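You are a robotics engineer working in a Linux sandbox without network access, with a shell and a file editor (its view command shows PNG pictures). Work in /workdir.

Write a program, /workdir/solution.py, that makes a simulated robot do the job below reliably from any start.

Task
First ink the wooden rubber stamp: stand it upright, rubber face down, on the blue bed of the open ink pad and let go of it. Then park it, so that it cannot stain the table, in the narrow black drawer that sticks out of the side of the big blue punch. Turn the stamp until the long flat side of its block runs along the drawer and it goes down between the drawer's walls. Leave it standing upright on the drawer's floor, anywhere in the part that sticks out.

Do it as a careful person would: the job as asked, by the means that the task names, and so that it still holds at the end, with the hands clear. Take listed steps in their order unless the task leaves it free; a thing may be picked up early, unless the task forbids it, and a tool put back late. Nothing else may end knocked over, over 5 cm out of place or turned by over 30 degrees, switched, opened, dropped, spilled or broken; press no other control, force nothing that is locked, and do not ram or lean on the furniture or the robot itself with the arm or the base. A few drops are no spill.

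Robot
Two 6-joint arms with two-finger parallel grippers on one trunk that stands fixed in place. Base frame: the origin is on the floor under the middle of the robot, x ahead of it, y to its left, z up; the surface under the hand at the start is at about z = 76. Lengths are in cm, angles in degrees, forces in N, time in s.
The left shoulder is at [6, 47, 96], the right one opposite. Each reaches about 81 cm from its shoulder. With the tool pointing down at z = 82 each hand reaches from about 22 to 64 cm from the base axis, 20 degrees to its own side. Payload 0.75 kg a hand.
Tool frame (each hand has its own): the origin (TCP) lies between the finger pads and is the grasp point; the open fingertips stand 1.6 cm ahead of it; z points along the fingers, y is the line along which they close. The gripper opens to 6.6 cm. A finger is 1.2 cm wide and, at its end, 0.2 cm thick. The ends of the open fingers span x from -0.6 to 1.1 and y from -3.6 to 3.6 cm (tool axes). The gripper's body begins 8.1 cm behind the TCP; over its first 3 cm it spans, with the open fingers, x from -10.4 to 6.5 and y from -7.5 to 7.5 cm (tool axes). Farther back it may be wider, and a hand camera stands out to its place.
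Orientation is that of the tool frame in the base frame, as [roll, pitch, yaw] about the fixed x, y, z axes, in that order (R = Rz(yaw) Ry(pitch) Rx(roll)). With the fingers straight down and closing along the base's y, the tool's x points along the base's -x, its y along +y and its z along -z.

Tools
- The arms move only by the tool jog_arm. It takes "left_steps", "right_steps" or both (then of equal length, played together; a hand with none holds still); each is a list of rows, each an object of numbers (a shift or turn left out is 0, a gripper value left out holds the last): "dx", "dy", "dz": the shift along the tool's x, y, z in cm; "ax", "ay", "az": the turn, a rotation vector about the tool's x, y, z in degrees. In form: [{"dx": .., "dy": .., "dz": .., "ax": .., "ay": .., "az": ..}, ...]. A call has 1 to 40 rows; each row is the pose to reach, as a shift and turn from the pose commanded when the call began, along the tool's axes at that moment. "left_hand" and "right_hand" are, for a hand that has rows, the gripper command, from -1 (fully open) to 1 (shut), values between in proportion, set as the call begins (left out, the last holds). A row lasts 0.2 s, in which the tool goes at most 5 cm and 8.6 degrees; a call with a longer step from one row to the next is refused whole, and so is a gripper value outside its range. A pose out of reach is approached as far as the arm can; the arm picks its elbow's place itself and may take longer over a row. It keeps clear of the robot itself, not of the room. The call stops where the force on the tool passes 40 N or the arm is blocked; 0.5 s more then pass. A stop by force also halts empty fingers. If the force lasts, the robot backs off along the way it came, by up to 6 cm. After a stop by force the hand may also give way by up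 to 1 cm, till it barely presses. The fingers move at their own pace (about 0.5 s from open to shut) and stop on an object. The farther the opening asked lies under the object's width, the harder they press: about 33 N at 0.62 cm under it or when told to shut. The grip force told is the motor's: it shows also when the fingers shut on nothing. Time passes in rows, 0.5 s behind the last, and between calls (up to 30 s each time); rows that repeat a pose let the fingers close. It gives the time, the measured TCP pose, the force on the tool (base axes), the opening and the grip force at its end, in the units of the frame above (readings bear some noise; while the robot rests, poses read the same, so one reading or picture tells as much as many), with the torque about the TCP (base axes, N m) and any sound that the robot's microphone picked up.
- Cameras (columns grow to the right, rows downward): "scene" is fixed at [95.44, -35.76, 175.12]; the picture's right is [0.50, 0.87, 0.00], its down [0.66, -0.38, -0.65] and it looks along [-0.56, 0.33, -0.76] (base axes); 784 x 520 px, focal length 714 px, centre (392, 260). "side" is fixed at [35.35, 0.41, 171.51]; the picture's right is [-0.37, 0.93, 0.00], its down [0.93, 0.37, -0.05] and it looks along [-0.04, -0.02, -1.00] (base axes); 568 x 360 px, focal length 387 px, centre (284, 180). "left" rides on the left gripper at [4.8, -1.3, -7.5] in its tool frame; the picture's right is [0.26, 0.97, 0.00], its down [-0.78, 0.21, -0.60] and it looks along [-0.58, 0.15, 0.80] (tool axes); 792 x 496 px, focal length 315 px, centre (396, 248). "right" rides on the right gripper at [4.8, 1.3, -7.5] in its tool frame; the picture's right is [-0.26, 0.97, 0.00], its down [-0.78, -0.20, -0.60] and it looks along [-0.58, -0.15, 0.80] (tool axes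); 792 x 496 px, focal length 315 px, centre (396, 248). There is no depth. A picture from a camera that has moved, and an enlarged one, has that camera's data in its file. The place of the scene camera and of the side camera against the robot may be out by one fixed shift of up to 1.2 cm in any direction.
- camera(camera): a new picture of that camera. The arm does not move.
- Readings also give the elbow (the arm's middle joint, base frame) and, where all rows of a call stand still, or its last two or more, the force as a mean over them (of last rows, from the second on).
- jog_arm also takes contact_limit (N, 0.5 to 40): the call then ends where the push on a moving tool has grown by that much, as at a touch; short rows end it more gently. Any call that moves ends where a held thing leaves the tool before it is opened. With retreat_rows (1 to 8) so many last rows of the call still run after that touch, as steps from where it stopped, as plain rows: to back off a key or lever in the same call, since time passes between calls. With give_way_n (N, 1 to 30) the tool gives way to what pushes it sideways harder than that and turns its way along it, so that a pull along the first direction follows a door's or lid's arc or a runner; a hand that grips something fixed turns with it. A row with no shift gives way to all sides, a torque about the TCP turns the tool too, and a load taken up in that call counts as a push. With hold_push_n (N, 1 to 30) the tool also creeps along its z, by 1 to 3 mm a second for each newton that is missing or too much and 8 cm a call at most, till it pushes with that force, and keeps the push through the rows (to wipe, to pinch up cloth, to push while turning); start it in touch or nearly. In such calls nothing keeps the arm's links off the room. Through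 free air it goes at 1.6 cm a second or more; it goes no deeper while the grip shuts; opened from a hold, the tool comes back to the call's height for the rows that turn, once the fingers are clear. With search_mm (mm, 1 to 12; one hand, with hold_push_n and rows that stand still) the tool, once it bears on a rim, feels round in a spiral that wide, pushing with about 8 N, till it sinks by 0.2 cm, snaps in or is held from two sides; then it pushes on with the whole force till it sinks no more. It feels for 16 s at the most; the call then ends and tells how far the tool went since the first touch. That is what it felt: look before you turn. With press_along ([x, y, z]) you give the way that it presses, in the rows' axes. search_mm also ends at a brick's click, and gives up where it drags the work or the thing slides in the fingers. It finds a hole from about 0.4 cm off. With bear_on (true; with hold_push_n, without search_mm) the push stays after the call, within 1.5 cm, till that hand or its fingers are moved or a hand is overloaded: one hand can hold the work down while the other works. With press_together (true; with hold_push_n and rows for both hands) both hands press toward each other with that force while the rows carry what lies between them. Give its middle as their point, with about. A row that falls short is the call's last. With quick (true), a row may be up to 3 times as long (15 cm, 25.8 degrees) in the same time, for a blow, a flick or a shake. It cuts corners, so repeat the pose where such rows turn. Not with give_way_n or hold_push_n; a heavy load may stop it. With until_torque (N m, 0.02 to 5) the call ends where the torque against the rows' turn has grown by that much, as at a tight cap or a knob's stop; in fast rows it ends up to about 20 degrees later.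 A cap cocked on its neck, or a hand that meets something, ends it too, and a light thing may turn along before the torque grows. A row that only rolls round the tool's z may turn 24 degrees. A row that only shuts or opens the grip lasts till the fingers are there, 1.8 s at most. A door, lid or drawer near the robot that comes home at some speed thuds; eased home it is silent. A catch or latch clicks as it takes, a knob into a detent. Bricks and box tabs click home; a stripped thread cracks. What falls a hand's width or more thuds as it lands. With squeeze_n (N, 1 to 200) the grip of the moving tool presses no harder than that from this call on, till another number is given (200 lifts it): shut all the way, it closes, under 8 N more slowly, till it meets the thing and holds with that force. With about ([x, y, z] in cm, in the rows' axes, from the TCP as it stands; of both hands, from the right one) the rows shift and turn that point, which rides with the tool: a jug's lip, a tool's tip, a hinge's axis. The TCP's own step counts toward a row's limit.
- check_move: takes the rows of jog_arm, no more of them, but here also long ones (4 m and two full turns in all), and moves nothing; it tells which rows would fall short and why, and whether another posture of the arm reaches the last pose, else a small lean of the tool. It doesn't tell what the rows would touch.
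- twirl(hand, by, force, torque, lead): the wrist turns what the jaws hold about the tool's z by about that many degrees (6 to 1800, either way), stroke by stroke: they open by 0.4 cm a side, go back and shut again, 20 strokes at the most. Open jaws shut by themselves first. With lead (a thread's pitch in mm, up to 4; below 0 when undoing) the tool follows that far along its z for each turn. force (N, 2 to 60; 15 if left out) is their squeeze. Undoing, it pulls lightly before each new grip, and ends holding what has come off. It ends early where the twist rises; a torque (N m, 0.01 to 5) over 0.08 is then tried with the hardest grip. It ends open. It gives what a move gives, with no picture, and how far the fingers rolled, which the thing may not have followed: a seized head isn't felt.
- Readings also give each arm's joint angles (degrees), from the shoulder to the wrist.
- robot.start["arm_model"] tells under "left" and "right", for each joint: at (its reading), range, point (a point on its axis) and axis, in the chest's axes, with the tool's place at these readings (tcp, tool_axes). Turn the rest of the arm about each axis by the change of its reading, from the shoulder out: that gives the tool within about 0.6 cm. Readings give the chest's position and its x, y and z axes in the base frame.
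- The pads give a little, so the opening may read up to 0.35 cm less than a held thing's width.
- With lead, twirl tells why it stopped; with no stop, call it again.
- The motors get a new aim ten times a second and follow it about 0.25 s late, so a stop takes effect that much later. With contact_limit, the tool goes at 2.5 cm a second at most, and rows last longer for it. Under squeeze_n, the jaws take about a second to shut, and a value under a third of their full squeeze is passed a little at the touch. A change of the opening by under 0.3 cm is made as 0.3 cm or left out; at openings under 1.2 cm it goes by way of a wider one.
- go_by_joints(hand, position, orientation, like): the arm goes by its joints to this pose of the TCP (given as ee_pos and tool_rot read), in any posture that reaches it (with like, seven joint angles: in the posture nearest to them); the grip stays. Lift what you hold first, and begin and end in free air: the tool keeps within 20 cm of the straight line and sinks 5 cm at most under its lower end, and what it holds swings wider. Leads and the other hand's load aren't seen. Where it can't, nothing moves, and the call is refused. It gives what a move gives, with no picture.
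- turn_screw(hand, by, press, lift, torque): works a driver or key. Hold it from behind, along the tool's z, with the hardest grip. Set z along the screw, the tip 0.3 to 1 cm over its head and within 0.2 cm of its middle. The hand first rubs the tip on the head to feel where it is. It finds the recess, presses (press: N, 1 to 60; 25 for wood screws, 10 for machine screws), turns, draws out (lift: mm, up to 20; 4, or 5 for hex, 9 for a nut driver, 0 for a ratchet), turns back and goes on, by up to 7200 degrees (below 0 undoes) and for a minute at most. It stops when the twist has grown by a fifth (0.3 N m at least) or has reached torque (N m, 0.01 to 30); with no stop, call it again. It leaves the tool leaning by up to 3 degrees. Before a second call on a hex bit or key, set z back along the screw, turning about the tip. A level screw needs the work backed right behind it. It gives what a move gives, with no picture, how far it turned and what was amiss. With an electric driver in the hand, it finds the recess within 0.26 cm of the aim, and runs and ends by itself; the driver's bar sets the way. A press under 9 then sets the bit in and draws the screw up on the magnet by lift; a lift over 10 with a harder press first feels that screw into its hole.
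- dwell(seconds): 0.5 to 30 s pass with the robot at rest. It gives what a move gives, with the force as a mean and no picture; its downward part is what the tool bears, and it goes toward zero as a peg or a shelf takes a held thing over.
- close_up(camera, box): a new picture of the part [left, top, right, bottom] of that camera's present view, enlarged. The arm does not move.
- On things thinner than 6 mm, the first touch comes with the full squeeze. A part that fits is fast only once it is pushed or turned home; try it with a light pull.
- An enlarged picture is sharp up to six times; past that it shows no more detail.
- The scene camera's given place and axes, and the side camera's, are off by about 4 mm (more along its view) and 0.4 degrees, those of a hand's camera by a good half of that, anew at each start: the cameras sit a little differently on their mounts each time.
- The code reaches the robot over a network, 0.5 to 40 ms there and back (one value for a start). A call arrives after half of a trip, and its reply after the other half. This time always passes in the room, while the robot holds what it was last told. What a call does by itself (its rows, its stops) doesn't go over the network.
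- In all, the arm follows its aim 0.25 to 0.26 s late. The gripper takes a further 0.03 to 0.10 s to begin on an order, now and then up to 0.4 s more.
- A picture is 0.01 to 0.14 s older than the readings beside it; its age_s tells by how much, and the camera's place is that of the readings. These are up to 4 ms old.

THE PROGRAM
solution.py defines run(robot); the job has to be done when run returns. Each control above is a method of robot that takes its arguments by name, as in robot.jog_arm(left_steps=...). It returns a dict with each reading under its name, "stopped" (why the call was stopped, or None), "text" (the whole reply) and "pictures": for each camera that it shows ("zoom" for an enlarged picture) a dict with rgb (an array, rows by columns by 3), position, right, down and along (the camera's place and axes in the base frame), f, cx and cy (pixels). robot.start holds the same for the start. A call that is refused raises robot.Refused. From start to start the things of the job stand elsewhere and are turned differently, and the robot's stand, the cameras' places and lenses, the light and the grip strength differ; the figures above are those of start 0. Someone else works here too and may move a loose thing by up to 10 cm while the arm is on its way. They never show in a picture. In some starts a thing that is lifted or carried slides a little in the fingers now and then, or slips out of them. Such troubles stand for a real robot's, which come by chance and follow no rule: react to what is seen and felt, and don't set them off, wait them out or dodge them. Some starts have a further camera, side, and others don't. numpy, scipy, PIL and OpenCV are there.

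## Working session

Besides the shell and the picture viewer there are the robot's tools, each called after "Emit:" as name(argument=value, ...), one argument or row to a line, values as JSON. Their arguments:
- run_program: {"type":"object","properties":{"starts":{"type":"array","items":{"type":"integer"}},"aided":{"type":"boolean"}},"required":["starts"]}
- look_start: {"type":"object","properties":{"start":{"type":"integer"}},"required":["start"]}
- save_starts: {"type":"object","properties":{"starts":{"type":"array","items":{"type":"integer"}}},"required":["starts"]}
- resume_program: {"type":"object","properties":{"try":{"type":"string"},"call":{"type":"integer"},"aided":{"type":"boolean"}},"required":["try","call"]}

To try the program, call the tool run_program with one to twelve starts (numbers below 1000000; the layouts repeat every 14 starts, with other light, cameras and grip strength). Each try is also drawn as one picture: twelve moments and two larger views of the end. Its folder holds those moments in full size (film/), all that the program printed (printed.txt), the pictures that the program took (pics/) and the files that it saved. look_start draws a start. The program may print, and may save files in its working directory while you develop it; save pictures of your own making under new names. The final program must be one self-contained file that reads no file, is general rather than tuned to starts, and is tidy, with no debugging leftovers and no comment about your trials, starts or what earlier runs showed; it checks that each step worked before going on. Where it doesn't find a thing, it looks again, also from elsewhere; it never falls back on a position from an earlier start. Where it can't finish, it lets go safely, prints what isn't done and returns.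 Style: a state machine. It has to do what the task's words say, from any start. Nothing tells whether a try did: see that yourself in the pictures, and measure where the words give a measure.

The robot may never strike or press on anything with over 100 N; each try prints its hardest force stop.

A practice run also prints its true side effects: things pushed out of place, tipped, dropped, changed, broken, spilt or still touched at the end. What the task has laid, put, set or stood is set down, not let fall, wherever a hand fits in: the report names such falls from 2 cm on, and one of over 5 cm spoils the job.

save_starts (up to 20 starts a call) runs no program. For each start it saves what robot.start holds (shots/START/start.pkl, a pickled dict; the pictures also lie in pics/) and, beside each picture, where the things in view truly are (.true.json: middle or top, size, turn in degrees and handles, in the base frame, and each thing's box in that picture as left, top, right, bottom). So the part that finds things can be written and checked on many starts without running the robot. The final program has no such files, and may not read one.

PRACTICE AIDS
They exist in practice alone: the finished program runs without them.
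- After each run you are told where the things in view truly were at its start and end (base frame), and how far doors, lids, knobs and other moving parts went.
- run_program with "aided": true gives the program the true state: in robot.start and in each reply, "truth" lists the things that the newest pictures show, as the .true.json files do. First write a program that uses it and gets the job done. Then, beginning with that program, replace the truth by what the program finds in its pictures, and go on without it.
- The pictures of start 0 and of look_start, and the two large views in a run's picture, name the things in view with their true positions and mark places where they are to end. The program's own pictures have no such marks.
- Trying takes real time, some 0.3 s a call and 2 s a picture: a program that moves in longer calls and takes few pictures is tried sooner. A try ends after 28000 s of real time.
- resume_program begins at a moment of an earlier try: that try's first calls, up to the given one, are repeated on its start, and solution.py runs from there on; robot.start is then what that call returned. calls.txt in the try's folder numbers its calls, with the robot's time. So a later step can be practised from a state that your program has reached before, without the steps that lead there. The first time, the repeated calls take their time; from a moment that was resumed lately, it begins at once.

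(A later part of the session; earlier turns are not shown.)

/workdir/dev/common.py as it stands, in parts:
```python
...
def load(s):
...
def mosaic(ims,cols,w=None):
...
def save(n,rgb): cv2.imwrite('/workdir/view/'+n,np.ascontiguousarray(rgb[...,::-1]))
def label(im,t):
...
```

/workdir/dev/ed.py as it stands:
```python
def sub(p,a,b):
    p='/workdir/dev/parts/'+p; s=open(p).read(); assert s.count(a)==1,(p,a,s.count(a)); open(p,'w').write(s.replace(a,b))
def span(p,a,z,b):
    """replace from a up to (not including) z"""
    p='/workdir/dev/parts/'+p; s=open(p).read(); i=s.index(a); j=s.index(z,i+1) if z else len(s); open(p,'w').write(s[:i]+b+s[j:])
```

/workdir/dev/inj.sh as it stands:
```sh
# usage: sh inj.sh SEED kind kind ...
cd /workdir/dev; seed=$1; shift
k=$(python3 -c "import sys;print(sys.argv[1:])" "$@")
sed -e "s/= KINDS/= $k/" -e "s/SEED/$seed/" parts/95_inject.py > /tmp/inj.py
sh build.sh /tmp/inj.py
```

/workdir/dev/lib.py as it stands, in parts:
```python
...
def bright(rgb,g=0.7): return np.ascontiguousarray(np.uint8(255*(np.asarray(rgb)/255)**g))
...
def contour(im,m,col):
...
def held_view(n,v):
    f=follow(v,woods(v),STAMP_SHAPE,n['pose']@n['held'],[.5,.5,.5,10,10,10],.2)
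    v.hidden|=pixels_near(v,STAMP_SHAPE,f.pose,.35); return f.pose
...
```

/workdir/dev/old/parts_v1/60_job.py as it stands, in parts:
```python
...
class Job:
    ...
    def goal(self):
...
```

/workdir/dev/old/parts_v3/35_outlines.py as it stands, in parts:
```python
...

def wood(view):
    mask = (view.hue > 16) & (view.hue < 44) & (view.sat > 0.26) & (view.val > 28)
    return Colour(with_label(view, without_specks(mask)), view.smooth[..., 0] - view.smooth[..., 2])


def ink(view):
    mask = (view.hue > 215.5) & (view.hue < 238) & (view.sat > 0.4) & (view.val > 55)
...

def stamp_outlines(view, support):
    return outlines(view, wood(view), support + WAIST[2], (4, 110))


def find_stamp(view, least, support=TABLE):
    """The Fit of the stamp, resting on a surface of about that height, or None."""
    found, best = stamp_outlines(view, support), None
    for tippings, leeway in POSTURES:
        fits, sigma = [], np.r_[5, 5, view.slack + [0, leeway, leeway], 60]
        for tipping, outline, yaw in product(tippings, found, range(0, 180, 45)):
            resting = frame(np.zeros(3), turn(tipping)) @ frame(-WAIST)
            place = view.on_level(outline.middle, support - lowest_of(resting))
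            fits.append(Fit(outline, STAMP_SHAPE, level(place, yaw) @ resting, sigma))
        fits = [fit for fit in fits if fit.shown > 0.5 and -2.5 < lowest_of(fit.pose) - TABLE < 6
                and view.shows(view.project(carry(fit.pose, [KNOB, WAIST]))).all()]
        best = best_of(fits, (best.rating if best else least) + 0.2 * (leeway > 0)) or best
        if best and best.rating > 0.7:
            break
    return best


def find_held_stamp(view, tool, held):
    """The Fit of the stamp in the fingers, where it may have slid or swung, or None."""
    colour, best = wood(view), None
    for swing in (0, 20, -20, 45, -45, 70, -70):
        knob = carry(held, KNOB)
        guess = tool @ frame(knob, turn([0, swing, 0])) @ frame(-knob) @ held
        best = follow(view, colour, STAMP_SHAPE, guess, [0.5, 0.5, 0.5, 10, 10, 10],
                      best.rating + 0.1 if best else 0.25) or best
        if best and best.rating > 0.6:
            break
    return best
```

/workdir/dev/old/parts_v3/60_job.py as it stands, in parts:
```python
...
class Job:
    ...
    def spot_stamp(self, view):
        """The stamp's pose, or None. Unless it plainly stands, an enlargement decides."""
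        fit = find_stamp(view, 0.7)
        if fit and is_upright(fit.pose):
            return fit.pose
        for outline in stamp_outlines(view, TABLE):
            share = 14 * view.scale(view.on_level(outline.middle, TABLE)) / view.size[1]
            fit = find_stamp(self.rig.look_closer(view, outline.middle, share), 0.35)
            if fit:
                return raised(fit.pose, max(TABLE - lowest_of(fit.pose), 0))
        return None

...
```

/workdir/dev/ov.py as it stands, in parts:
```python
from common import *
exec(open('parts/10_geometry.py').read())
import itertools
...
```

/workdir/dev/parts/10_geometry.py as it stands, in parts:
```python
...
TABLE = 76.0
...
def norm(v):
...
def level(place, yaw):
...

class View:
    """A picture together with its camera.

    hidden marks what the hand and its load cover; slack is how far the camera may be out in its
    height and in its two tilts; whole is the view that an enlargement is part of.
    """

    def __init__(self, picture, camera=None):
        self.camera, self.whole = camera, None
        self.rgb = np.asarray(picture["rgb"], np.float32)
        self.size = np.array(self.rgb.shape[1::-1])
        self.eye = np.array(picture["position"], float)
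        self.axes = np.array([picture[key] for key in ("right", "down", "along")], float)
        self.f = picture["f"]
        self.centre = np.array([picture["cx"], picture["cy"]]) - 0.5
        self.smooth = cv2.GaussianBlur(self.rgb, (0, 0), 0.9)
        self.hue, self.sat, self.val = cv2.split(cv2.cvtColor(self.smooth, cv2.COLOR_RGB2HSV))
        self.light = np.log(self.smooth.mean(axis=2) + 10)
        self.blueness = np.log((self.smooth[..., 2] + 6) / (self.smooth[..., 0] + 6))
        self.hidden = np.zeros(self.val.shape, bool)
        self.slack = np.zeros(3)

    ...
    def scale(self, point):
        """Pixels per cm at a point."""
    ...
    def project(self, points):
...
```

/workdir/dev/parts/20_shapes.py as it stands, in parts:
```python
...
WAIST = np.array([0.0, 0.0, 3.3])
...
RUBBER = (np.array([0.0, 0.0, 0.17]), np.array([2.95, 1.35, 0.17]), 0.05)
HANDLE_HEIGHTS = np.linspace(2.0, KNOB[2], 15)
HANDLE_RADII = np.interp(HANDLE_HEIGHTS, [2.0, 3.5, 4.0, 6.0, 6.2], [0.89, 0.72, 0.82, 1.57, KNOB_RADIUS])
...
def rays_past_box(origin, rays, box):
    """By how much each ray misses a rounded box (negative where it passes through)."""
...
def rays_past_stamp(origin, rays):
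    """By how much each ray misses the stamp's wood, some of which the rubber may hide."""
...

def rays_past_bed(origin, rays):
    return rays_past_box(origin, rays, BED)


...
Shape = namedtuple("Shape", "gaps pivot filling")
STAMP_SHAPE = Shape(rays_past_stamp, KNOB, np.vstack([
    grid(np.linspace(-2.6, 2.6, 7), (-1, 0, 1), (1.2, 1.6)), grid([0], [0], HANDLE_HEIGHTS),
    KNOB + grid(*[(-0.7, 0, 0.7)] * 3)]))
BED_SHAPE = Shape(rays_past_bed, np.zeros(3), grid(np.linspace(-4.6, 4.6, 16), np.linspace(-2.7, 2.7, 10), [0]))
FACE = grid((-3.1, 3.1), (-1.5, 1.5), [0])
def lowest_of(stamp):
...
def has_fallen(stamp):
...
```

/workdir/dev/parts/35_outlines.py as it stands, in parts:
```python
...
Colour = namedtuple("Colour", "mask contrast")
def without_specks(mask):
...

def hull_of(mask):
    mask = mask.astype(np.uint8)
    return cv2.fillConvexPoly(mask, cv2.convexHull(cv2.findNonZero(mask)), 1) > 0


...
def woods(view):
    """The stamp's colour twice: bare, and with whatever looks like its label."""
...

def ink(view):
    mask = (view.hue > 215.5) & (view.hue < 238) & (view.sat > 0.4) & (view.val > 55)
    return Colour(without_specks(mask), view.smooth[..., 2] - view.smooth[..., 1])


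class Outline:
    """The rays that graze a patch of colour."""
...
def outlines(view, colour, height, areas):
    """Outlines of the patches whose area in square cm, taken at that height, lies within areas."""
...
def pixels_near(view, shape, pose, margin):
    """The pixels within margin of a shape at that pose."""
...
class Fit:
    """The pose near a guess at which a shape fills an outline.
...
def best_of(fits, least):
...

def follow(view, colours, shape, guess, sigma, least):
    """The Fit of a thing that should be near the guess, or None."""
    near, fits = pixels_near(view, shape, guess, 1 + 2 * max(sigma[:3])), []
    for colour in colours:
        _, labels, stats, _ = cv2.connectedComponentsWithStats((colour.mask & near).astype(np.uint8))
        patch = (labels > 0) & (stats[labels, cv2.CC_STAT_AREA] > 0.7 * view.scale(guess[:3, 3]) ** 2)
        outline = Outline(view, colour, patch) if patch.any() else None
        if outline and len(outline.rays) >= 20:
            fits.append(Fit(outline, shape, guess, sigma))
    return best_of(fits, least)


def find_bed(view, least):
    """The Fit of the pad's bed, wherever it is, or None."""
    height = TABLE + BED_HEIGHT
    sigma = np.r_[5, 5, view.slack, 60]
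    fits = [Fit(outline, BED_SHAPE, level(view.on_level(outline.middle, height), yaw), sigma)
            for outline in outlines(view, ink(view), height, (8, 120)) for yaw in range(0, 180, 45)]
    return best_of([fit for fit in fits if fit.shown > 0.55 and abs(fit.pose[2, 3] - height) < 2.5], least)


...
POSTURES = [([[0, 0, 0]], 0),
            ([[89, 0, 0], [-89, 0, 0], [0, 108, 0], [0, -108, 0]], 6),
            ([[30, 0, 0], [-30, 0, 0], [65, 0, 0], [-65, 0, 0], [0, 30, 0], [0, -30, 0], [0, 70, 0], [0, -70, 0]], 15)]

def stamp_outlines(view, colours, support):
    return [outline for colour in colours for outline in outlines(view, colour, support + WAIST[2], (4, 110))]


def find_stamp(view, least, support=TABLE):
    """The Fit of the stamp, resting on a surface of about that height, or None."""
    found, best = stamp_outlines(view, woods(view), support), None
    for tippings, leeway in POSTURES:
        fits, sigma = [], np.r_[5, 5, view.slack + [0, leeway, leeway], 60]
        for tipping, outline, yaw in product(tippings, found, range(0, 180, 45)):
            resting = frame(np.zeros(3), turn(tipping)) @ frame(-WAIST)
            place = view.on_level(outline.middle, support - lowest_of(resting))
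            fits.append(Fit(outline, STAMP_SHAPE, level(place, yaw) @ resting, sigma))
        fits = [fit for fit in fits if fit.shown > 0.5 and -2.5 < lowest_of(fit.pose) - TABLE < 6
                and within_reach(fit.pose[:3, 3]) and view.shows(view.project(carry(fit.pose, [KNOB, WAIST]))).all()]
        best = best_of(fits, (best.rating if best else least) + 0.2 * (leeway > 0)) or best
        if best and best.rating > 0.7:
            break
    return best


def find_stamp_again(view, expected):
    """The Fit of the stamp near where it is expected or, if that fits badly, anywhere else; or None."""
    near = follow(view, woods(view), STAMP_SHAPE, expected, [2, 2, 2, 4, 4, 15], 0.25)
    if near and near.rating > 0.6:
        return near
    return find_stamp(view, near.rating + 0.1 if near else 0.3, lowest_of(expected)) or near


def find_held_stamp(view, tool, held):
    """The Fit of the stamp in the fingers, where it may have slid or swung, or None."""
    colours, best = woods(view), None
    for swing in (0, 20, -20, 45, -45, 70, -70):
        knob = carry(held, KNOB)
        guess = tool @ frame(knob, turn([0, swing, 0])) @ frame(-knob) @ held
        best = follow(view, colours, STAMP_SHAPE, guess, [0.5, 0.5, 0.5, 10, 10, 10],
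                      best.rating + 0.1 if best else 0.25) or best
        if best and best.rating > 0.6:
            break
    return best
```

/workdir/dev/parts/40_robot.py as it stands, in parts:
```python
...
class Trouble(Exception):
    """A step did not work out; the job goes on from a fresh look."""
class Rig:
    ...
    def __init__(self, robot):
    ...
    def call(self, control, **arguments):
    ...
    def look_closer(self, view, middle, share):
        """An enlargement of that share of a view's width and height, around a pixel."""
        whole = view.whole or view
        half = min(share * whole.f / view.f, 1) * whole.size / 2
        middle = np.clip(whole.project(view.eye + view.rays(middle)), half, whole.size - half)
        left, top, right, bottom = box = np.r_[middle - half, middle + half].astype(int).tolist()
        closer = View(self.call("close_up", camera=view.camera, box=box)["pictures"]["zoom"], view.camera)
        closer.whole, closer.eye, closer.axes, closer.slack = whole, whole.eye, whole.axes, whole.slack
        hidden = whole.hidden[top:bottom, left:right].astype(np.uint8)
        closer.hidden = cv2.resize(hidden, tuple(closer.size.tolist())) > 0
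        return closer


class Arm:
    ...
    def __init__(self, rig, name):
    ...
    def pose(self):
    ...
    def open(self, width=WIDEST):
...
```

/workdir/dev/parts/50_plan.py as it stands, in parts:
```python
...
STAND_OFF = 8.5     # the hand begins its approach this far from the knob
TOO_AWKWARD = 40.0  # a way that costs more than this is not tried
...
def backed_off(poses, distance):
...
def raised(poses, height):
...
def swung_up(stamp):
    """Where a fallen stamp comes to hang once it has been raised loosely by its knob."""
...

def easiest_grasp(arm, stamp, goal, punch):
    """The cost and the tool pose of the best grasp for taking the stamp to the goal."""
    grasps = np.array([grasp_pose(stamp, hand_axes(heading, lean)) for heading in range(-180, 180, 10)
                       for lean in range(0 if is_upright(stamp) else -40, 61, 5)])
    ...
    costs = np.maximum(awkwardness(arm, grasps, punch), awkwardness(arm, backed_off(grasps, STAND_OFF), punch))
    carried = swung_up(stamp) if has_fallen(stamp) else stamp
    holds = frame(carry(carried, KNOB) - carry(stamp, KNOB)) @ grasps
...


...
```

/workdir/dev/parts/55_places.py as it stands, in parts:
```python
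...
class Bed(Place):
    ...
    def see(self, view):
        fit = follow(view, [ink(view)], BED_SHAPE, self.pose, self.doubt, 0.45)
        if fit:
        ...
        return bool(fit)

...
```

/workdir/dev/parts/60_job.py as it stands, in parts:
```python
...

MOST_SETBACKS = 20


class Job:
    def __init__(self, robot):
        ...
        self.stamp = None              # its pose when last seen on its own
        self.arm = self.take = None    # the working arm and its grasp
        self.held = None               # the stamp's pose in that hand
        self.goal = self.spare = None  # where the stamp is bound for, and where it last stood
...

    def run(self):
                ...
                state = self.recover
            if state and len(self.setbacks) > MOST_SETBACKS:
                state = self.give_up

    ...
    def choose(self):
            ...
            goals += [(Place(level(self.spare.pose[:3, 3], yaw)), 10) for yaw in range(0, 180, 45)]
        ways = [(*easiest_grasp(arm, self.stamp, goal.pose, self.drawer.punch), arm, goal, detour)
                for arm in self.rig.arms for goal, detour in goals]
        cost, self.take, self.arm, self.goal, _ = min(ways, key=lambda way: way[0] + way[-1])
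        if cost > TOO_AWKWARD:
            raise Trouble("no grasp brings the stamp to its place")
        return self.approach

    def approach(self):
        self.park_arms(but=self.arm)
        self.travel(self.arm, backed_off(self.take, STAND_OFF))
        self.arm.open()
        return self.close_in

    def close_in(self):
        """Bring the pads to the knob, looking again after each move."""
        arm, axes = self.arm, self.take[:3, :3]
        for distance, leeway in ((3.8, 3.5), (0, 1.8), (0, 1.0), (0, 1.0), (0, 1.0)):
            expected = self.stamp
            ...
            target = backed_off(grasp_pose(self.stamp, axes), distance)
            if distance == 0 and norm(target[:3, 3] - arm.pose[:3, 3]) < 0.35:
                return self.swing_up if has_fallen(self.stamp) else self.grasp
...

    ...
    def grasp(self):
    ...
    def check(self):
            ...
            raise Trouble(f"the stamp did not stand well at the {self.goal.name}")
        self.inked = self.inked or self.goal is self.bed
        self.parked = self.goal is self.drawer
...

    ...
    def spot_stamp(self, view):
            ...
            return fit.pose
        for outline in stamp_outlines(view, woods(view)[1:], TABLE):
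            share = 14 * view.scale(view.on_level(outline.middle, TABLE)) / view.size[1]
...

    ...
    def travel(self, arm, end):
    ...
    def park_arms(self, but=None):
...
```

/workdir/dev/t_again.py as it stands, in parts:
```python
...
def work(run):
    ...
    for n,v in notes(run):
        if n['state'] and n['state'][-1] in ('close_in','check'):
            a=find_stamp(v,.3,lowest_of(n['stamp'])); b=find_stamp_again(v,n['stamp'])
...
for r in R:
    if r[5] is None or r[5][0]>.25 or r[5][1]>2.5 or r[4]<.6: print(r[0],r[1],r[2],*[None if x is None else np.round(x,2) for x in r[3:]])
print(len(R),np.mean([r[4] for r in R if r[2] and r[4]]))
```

```bash
cd /workdir/dev; cat > a.py <<'E'
from ed import *
G='10_geometry.py'; S='20_shapes.py'; F='35_outlines.py'; R='40_robot.py'; J='60_job.py'; P='50_plan.py'; L='55_places.py'
sub(G,'''class View:
''','''def white_balance(rgb):
    """Gains for red, green and blue that leave grey things with the same slight blue in any picture."""
    pixels = cv2.resize(rgb, None, fx=0.2, fy=0.2, interpolation=cv2.INTER_AREA).reshape(-1, 3)
    tints = np.log(pixels[(pixels.min(axis=1) > 20) & (pixels.max(axis=1) < 245)]) - [-0.06, 0.01, 0.05]
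    tints -= tints.mean(axis=1, keepdims=True)
    cast = np.zeros(3)
    for radius in (0.3, 0.2, 0.12):
        cast = np.median(np.vstack([cast, tints[norm(tints - cast) < radius]]), axis=0)
    return np.exp(-0.85 * cast).astype(np.float32)


class View:
''')
span(G,'    def __init__(self, picture, camera=None):','        self.size =','''    def __init__(self, picture, camera=None, whole=None):
        self.camera, self.whole = camera, whole or self
        self.rgb = np.asarray(picture["rgb"], np.float32)
''')
sub(G,'cv2.GaussianBlur(self.rgb, (0, 0), 0.9)','cv2.GaussianBlur(self.rgb, (0, 0), 0.9) * white_balance(self.whole.rgb)')
sub(R,'whole = view.whole or view','whole = view.whole')
span(R,'        closer = View(self.call','        hidden = whole.hidden','''        closer = View(self.call("close_up", camera=view.camera, box=box)["pictures"]["zoom"], view.camera, whole)
        closer.eye, closer.axes, closer.slack = whole.eye, whole.axes, whole.slack
''')
sub(S,'''HANDLE_HEIGHTS = np''','''LABEL = (np.array([0.0, 1.5, 0.8]), np.array([2.5, 0.02, 0.67]), 0.02)
HANDLE_HEIGHTS = np''')
sub(S,'''def rays_past_bed(''','''def rays_past_labelled_stamp(origin, rays):
    """The same when the long side that bears the label is the one in view."""
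    mirror = [1, np.copysign(1, origin[1]), 1]
    gaps = rays_past_stamp(origin, rays)
    return np.maximum(gaps, -rays_past_box(origin * mirror, rays * mirror, LABEL)) if abs(origin[1]) > 2 else gaps


def rays_past_bed(''')
sub(S,'''BED_SHAPE = Shape(''','''STAMP_SHAPES = [STAMP_SHAPE, STAMP_SHAPE._replace(gaps=rays_past_labelled_stamp)]
BED_SHAPE = Shape(''')
span(F,'def hull_of(mask)','def ink(view)','''def wood(view):
    mask = (view.hue > 16) & (view.hue < 44) & (view.sat > 0.26) & (view.val > 28)
    return Colour(without_specks(mask), view.smooth[..., 0] - view.smooth[..., 2])


''')
span(F,'def follow(view','def find_bed','''def follow(view, colour, shapes, guess, sigma, least):
    """The Fit of a thing that should be near the guess and look like one of the shapes, or None."""
    near = pixels_near(view, shapes[0], guess, 1 + 2 * max(sigma[:3]))
    _, labels, stats, _ = cv2.connectedComponentsWithStats((colour.mask & near).astype(np.uint8))
    patch = (labels > 0) & (stats[labels, cv2.CC_STAT_AREA] > 0.7 * view.scale(guess[:3, 3]) ** 2)
    if not patch.any():
        return None
    outline = Outline(view, colour, patch)
    return best_of([Fit(outline, shape, guess, sigma) for shape in shapes if len(outline.rays) >= 20], least)


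''')
span(F,'def stamp_outlines','def find_stamp(','''def stamp_outlines(view, support):
    return outlines(view, wood(view), support + WAIST[2], (4, 110))


''')
sub(F,'stamp_outlines(view, woods(view), support), None','stamp_outlines(view, support), None')
sub(F,'for tipping, outline, yaw in product(tippings, found, range(0, 180, 45)):','for tipping, outline, yaw, shape in product(tippings, found, range(0, 180, 45), STAMP_SHAPES):')
sub(F,'Fit(outline, STAMP_SHAPE, level(place, yaw)','Fit(outline, shape, level(place, yaw)')
sub(F,'follow(view, woods(view), STAMP_SHAPE,','follow(view, wood(view), STAMP_SHAPES,')
sub(F,'if near and near.rating > 0.6:','if near and near.rating > 0.55 and near.shown > 0.5:')
sub(F,'colours, best = woods(view), None','colour, best = wood(view), None')
sub(F,'follow(view, colours, STAMP_SHAPE,','follow(view, colour, STAMP_SHAPES,')
sub(L,'follow(view, [ink(view)], BED_SHAPE,','follow(view, ink(view), [BED_SHAPE],')
sub(J,'stamp_outlines(view, woods(view)[1:], TABLE):','stamp_outlines(view, TABLE):')
sub(P,'''def easiest_grasp(arm, stamp, goal, punch):
    """The cost and the tool pose of the best grasp for taking the stamp to the goal."""''','''def easiest_grasp(arm, stamp, goal, punch, failed=()):
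    """The cost and the tool pose of the best grasp for taking the stamp to the goal, unlike the failed ones."""''')
sub(P,'''    carried = swung_up(stamp) if''','''    costs += 3 * sum((grasps[:, :3, :3] * grasp[:3, :3]).sum(axis=(1, 2)) > 2.8 for grasp in failed)
    carried = swung_up(stamp) if''')
sub(J,'goal.pose, self.drawer.punch), arm, goal, detour)','goal.pose, self.drawer.punch, self.takes), arm, goal, detour)')
sub(J,'''        cost, self.take, self.arm, self.goal, _ = min(ways, key=lambda way: way[0] + way[-1])
        if cost > TOO_AWKWARD:
            raise Trouble("no grasp brings the stamp to its place")
''','''        cost, take, self.arm, self.goal, _ = min(ways, key=lambda way: way[0] + way[-1])
        if cost > TOO_AWKWARD:
            raise Trouble("no grasp brings the stamp to its place")
        self.takes.append(take)
''')
sub(J,'''        self.arm = self.take = None    # the working arm and its grasp
''','''        self.arm = None                # the working arm
        self.takes = []                # the grasps chosen since the stamp was last set down well
''')
sub(J,'backed_off(self.take, STAND_OFF))','backed_off(self.takes[-1], STAND_OFF))')
sub(J,'self.arm, self.take[:3, :3]','self.arm, self.takes[-1][:3, :3]')
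sub(J,'''        self.inked = self.inked or''','''        self.takes = []
        self.inked = self.inked or''')
sub(J,'for distance, leeway in ((3.8, 3.5), (0, 1.8), (0, 1.0), (0, 1.0), (0, 1.0)):','for distance, leeway, near_enough in ((3.8, 3.5, 0), (0, 1.8, 0), (0, 1, 0.35), (0, 1, 0.45), (0, 1, 0.6)):')
sub(J,'if distance == 0 and norm(target[:3, 3] - arm.pose[:3, 3]) < 0.35:','if norm(target[:3, 3] - arm.pose[:3, 3]) < near_enough:')
E
python3 a.py; sed -i 's/woods(v)\[[01]\]/wood(v)/; s/follow(v,woods(v),STAMP_SHAPE/follow(v,wood(v),STAMP_SHAPES/' lib.py v6.py v8.py
export OMP_NUM_THREADS=1 OPENBLAS_NUM_THREADS=1; sed -i 's/ or r\[4\]<.6/ or r[4]<.68/' t_again.py; sed -i "s/if n\['state'\] and n/if n['i']<110 and n['state'] and n/" t_again.py; time python3 t_again.py 013 014 017_start3[1-4] 019_start37 020_start36 020_start40; cat t_find.py t_false.py
```

```text
013_start1000 31 True 0.9 0.77 [0.02 3.11]
013_start1001 31 True 0.66 0.66 [0. 0.]
014_start20 3 True None None None
014_start22 4 True 0.62 0.62 [0. 0.]
014_start22 39 True 0.93 0.58 [0.04 3.12]
014_start23 39 True 0.92 0.77 [0.02 3.23]
014_start26 41 True 0.7 0.66 [0.05 1.67]
017_start32 68 False 0.65 0.66 [0.02 0.24]
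017_start33 25 False 0.71 0.94 [0.59 1.15]
017_start33 29 False None None None
017_start33 32 False None None None
017_start33 39 False 0.71 0.98 [0.85 1.3 ]
017_start33 43 False None 0.99 None
017_start33 46 False None None None
017_start33 53 False 0.72 0.95 [2.1  1.95]
017_start33 61 False None None None
017_start33 73 False 0.62 0.43 [  1.28 138.47]
017_start33 84 False 0.54 0.36 [  1.36 137.35]
017_start33 93 False 0.68 0.68 [0. 0.]
017_start33 95 False 0.67 0.43 [  0.95 132.58]
017_start34 22 False 0.88 0.98 [0.44 6.13]
017_start34 25 False 0.88 0.78 [0.08 3.93]
019_start37 71 False 0.92 0.87 [0.28 4.34]
019_start37 94 False 0.91 0.88 [0.26 4.21]
019_start37 97 False 0.83 0.83 [0.19 6.58]
020_start40 51 True 0.67 0.67 [0.   0.03]
020_start40 73 True 0.7 0.66 [0.   0.13]
282 0.9249453844495814
from lib import *
import sys,time
from multiprocessing import Pool
def one(s):
    d,T=load(s); out=[]
    for c in ('scene','side'):
        v=View(d['pictures'][c]); t=time.time()
        f=find_stamp(v,0.3); b=find_bed(v,0.2)
        st=T['rubber stamp']; pd=T['ink pad_top']
        out.append((s,c,'stamp',None if f is None else (norm(f.pose[:2,3]-st['centre'][:2]),abs(wrap(yaw_of(f.pose)-st['yaw'],180)),tilt_of(f.pose),f.share,f.cover,f.shown,f.rating)))
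        out.append((s,c,'bed',None if b is None else (norm(b.pose[:2,3]-pd['top'][:2]),abs(wrap(yaw_of(b.pose)-pd['yaw'],180)),0,b.share,b.cover,b.shown,b.rating)))
    return out
R=sum(Pool(2).map(one,starts()),[])
for k in('stamp','bed'):
    A=np.array([r[3] for r in R if r[2]==k and r[3]]); print(k,len(A),np.percentile(A,[0,5,50,95,100],axis=0))
for r in R:
    if r[3] is None or r[3][0]>2.5 or r[3][1]>8 or r[3][2]>5 or r[3][-1]<0.7: print(r[:3],None if r[3] is None else np.array(r[3]))
from lib import *
from multiprocessing import Pool
import time
def one(s):
    d,T=load(s); out=[]
    c=np.array(T['rubber stamp']['centre'])
    for cam,p in d['pictures'].items():
        v=View(p)
        if cam in('left','right'): v.slack=np.array([2.,4,4]); v.hidden=finger_mask(v,tool(d,cam),6.6)
        t=time.time(); f=find_stamp(v,0.3); t=time.time()-t
        if f: e=norm((carry(f.pose,[0,0,3.9])-c)[:2])
        if cam in('scene','side') and (not f or f.rating<0.7 or tilt_of(f.pose)>5) or f and (e>5 or tilt_of(f.pose)>12): out.append(f"{s} {cam} "+(f"err {e:.1f} t{tilt_of(f.pose):.0f} r{f.rating:.2f}" if f else 'none')+f" {t:.1f}s")
        q=dict(p); rgb=np.array(p['rgb']).copy(); px=v.project(c)
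        if v.depth(c)>3: cv2.circle(rgb,tuple(np.clip(px,-3000,3000).astype(int).tolist()),int(9*v.scale(c)),(30,60,100),-1)
        q['rgb']=rgb; w=View(q); w.slack=v.slack; w.hidden=v.hidden; f=find_stamp(w,0.1)
        if f and f.rating>0.3: out.append(f"   FALSE {s} {cam} {f.pose[:3,3]} t{tilt_of(f.pose):.0f} r{f.rating:.2f}")
    return out
if __name__=='__main__':
    with Pool(2) as P: R=sum(P.map(one,starts()),[])
    print('; '.join(r for r in R if 'FALSE' not in r)); print('\n'.join(r for r in R if 'FALSE' in r))
real	1m54.988s
user	3m38.277s
sys	0m2.588s
```

```bash
cd /workdir/dev; cat > a.py <<'E'
from ed import *
F='35_outlines.py'
sub(F,'def find_stamp(view, least, support=TABLE):','def find_stamp(view, least, support=TABLE, postures=POSTURES):')
sub(F,'for tippings, leeway in POSTURES:','for tippings, leeway in postures:')
span(F,'    """The Fit of the stamp near where it is expected','def find_held_stamp','''    """The Fit of the stamp near where it is expected, unless it fits better elsewhere; or None."""
    near = follow(view, wood(view), STAMP_SHAPES, expected, [2, 2, 2, 4, 4, 15], 0.25)
    rating = near.rating if near else 0.25
    return find_stamp(view, rating + 0.05, lowest_of(expected), POSTURES[:1] if rating > 0.5 else POSTURES) or near


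''')
E
python3 a.py; python3 v8.py 017_start33:25 017_start33:29 017_start33:73 020_start40:51 013_start1001:31 020_start36:63
```

```text
017_start33:25 1.0 0.9411764705882353 1.0 [ 1.08  0.65  0.9  -0.96 -2.09  3.91]
017_start33:29 0.9290322580645162 0.0 0.0 [-0.19  0.08  0.09  1.35  1.2  -1.17]
017_start33:73 0.46715328467153283 0.9166666666666666 1.0 [-0.17 -0.12  0.17  2.47 -2.13  0.34]
020_start40:51 0.6666666666666666 1.0 1.0 [ 0.15  0.19  0.04 -2.    0.63 -1.11]
013_start1001:31 0.6564885496183206 0.8214285714285714 1.0 [-0.07  0.01 -0.03 -1.06  0.21  0.09]
020_start36:63 0.9347826086956522 1.0 1.0 [ 0.15  0.27 -0.11  4.55  2.47 -0.21]
```

View /workdir/view/b.png

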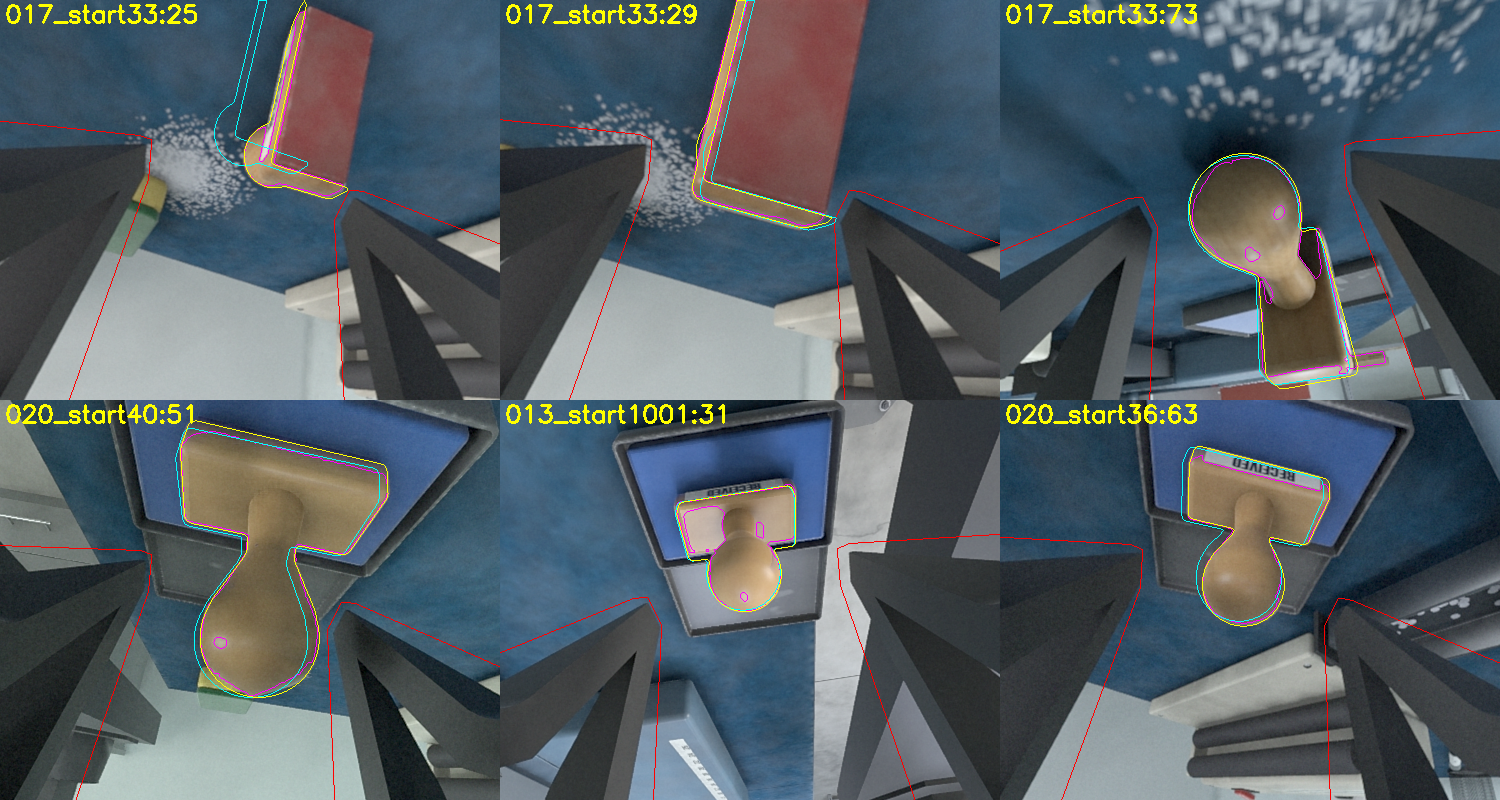

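```bash
cd /workdir/dev; cat > a.py <<'E'
from ed import *
F='35_outlines.py'
span(F,'def wood(view)','def ink(view)','''def wood(view):
    warmth = view.smooth[..., 0] - view.smooth[..., 2]
    mask = (view.hue > 16) & (view.hue < 44) & ((view.sat > 0.26) | (warmth > 40)) & (view.val > 28)
    return Colour(without_specks(mask), warmth)


''')
E
python3 a.py; export OMP_NUM_THREADS=1 OPENBLAS_NUM_THREADS=1; time python3 t_find.py | tail -40; cat t_drawer.py
```

```text
stamp 200 [[  0.04   0.01   0.     0.77   0.8    1.     0.62]
 [  0.26   0.05   0.     0.95   0.98   1.     0.95]
 [  0.73   0.55   0.     1.     1.     1.     1.  ]
 [  1.55   5.5    0.     1.     1.     1.     1.  ]
 [  3.81  85.82 114.08   1.     1.     1.     1.  ]]
bed 200 [[0.04 0.   0.   0.65 0.6  1.   0.39]
 [0.24 0.05 0.   0.87 0.97 1.   0.85]
 [0.73 0.29 0.   1.   1.   1.   1.  ]
 [1.37 0.86 0.   1.   1.   1.   1.  ]
 [2.1  1.95 0.   1.   1.   1.   1.  ]]
(20, 'scene', 'stamp') [ 1.45 30.79 92.37  0.81  0.95  1.    0.77]
(26, 'scene', 'bed') [0.76 0.27 0.   0.7  0.72 1.   0.51]
(32, 'side', 'bed') [0.7  0.42 0.   0.83 0.84 1.   0.69]
(51, 'scene', 'stamp') [  3.81  85.82 114.08   0.78   0.88   1.     0.69]
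(52, 'side', 'stamp') [0.69 0.97 0.   0.77 0.8  1.   0.62]
(58, 'scene', 'bed') [1.53 1.2  0.   0.65 0.6  1.   0.39]
(63, 'side', 'stamp') [0.9  9.56 0.   0.84 0.96 1.   0.81]
(66, 'scene', 'stamp') [ 1.15  0.39 70.88  0.88  0.92  1.    0.81]
(70, 'side', 'stamp') [0.17 8.12 0.   1.   1.   1.   1.  ]
(90, 'side', 'stamp') [0.52 9.1  0.   1.   1.   1.   1.  ]
(118, 'scene', 'stamp') [ 2.03 34.77 94.15  0.88  0.93  1.    0.82]
import os; os.environ['OMP_NUM_THREADS']=os.environ['OPENBLAS_NUM_THREADS']='1'
from lib import *
import time
from multiprocessing import Pool
def one(s):
    d,T=load(s); o,a=drawer_truth(T); D=level(o,np.degrees(a)); out=[]
    v=View(d['pictures']['scene'])
    for h in chad_heaps(v)[:2]:
        t=time.time(); P,r,n=drawer_around(v,h); E=inverse(D)@P
        out.append((s,norm(carry(inverse(D),h)[:2]-[6,0])<5,*(carry(E,TRAY)-TRAY)[:2],yaw_of(E),r,n,time.time()-t))
    return out
R=np.array(sum(Pool(2).map(one,starts()),[]))
good=(norm(R[:,2:4])<2.6)&(abs(R[:,4])<4)
print('good',good.sum()); print(np.percentile(R[good][:,2:],[0,5,50,95,100],axis=0))
print('missed'); print(R[(R[:,1]>0)&~good])
F=R[R[:,1]==0]; print('false'); print(F[np.argsort(-F[:,5])[:6]])
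real	0m27.827s
user	0m51.852s
sys	0m2.254s
```

```bash
cd /workdir/dev; export OMP_NUM_THREADS=1 OPENBLAS_NUM_THREADS=1; time python3 t_drawer.py | tail -40
```

```text
good 100
[[ -1.99  -1.45  -0.55   0.47  60.     0.67]
 [ -1.1   -0.89  -0.46   0.65  72.85   0.73]
 [  0.05   0.11   0.26   0.74 119.     0.84]
 [  0.99   0.96   1.11   0.8  137.     0.92]
 [  1.45   1.76   1.87   0.82 139.     0.99]]
missed
[[  17.      1.      1.45   -0.25 -177.71    0.42  127.      0.84]]
false
[[    34.        0.       -0.15     -0.8       0.49      0.79     88.        0.81]
 [900089.        0.       31.38    -22.81      0.53      0.52     88.        0.73]
 [     4.        0.      -25.27      7.72     -0.61      0.48     59.        0.82]
 [    47.        0.       30.8     -16.49   -175.93      0.48     74.        0.87]
 [    71.        0.       22.39    -15.83    -13.64      0.48     69.        0.79]
 [    51.        0.       23.89    -15.91    -38.38      0.47     77.        0.73]]
real	1m29.517s
user	2m47.565s
sys	0m1.892s
```

```bash
cd /workdir/dev; export OMP_NUM_THREADS=1 OPENBLAS_NUM_THREADS=1; time python3 t_false.py | cut -c1-1500 | tail -20;  python3 - <<'E'
from lib import *
ims=[]
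for s in (20,51,66,118):
    d,T=load(s); v=View(d['pictures']['scene']); c=v.project(np.array(T['rubber stamp']['centre'])).astype(int)
    im=bright(v.rgb); contour(im,wood(v).mask,(255,0,255)); ims.append(label(cv2.resize(im[c[1]-50:c[1]+50,c[0]-50:c[0]+50],(300,300)),s))
save('b.png',mosaic(ims,4))
E
```

```text
Shell command timed out.
Tool interaction exceeded 880.0 seconds.
```

View /workdir/view/b.png

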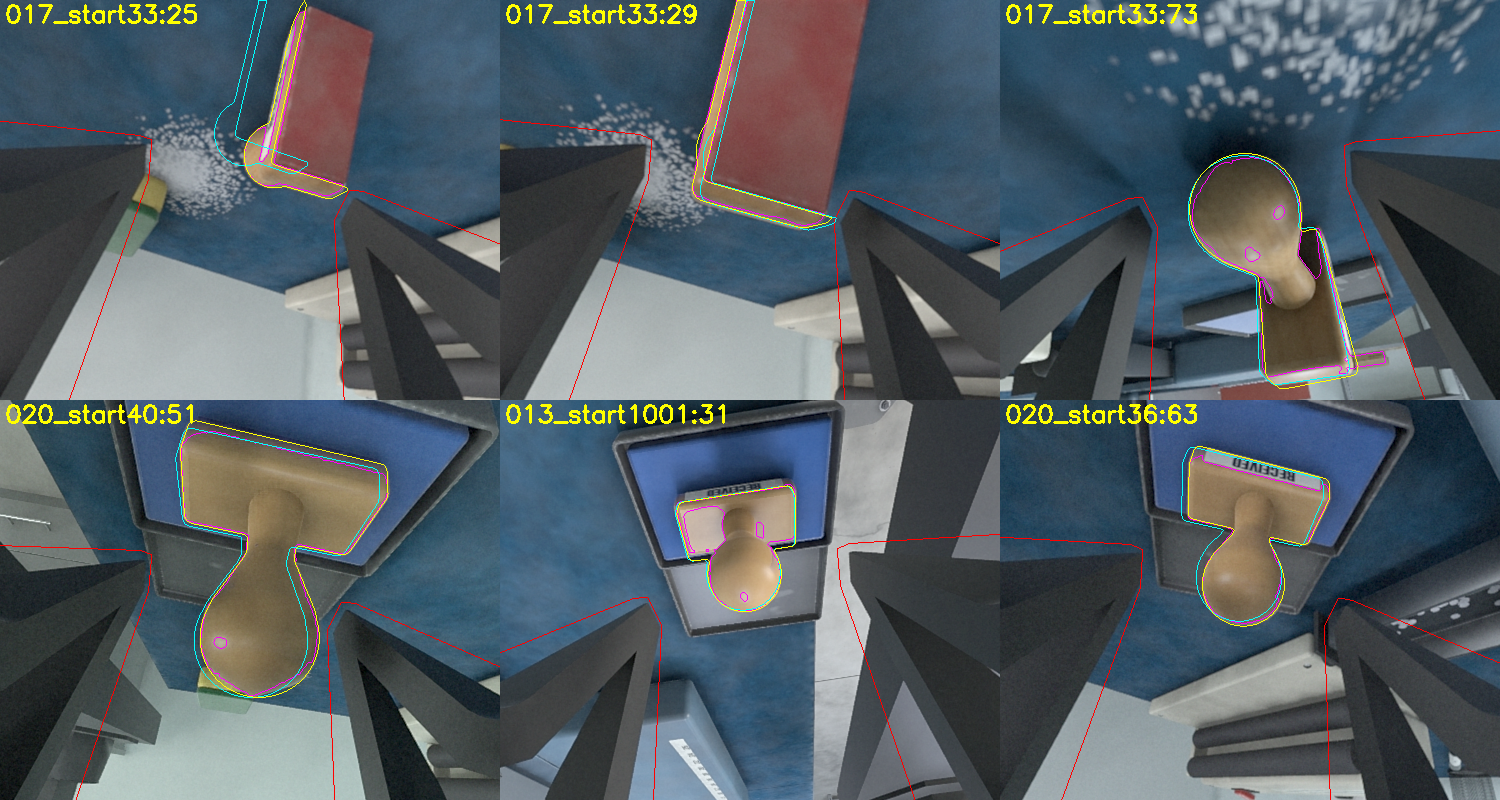

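```bash

```

```text
(no output)
```

```bash
cd /workdir/dev; pgrep -af t_false; export OMP_NUM_THREADS=1 OPENBLAS_NUM_THREADS=1; cat > a.py <<'E'
from lib import *
ims=[]
for s in (20,51,66,118):
    d,T=load(s); v=View(d['pictures']['scene']); c=v.project(np.array(T['rubber stamp']['centre'])).astype(int)
    im=bright(v.rgb); contour(im,wood(v).mask,(255,0,255)); ims.append(label(cv2.resize(im[c[1]-50:c[1]+50,c[0]-50:c[0]+50],(300,300)),s))
save('b.png',mosaic(ims,4))
E
timeout 100 python3 a.py
```

```text
(no output)
```

View /workdir/view/b.png

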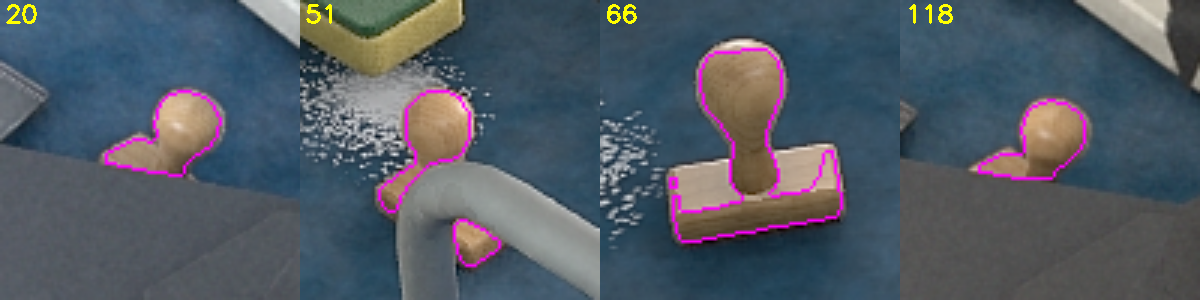

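```bash
cd /workdir/dev; cat > a.py <<'E'
from ed import *
J='60_job.py'
span(J,'    def approach(self):','        self.arm.open()','''    def approach(self):
        """Bring the hand near, high enough to pass over the stamp even if it is wrongly thought to lie."""
        self.park_arms(but=self.arm)
        self.travel(self.arm, raised(backed_off(self.takes[-1], STAND_OFF), 3.5 * has_fallen(self.stamp)))
''')
sub(J,'MOST_SETBACKS = 20\n','MOST_SETBACKS, MOST_ALIKE = 20, 8\n')
sub(J,'''            if state and len(self.setbacks) > MOST_SETBACKS:
''','''            alike = max(map(self.setbacks.count, self.setbacks), default=0)
            if state and (len(self.setbacks) > MOST_SETBACKS or alike > MOST_ALIKE):
''')
E
python3 a.py; sed -i 's/P.map(one,starts())/P.map(one,starts()[::3],1)/' t_false.py; export OMP_NUM_THREADS=1 OPENBLAS_NUM_THREADS=1; sh inj.sh 0 blind; (timeout 1500 nohup python3 t_false.py > /tmp/false.txt 2>&1 &) 
```

```text
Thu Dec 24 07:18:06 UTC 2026
```

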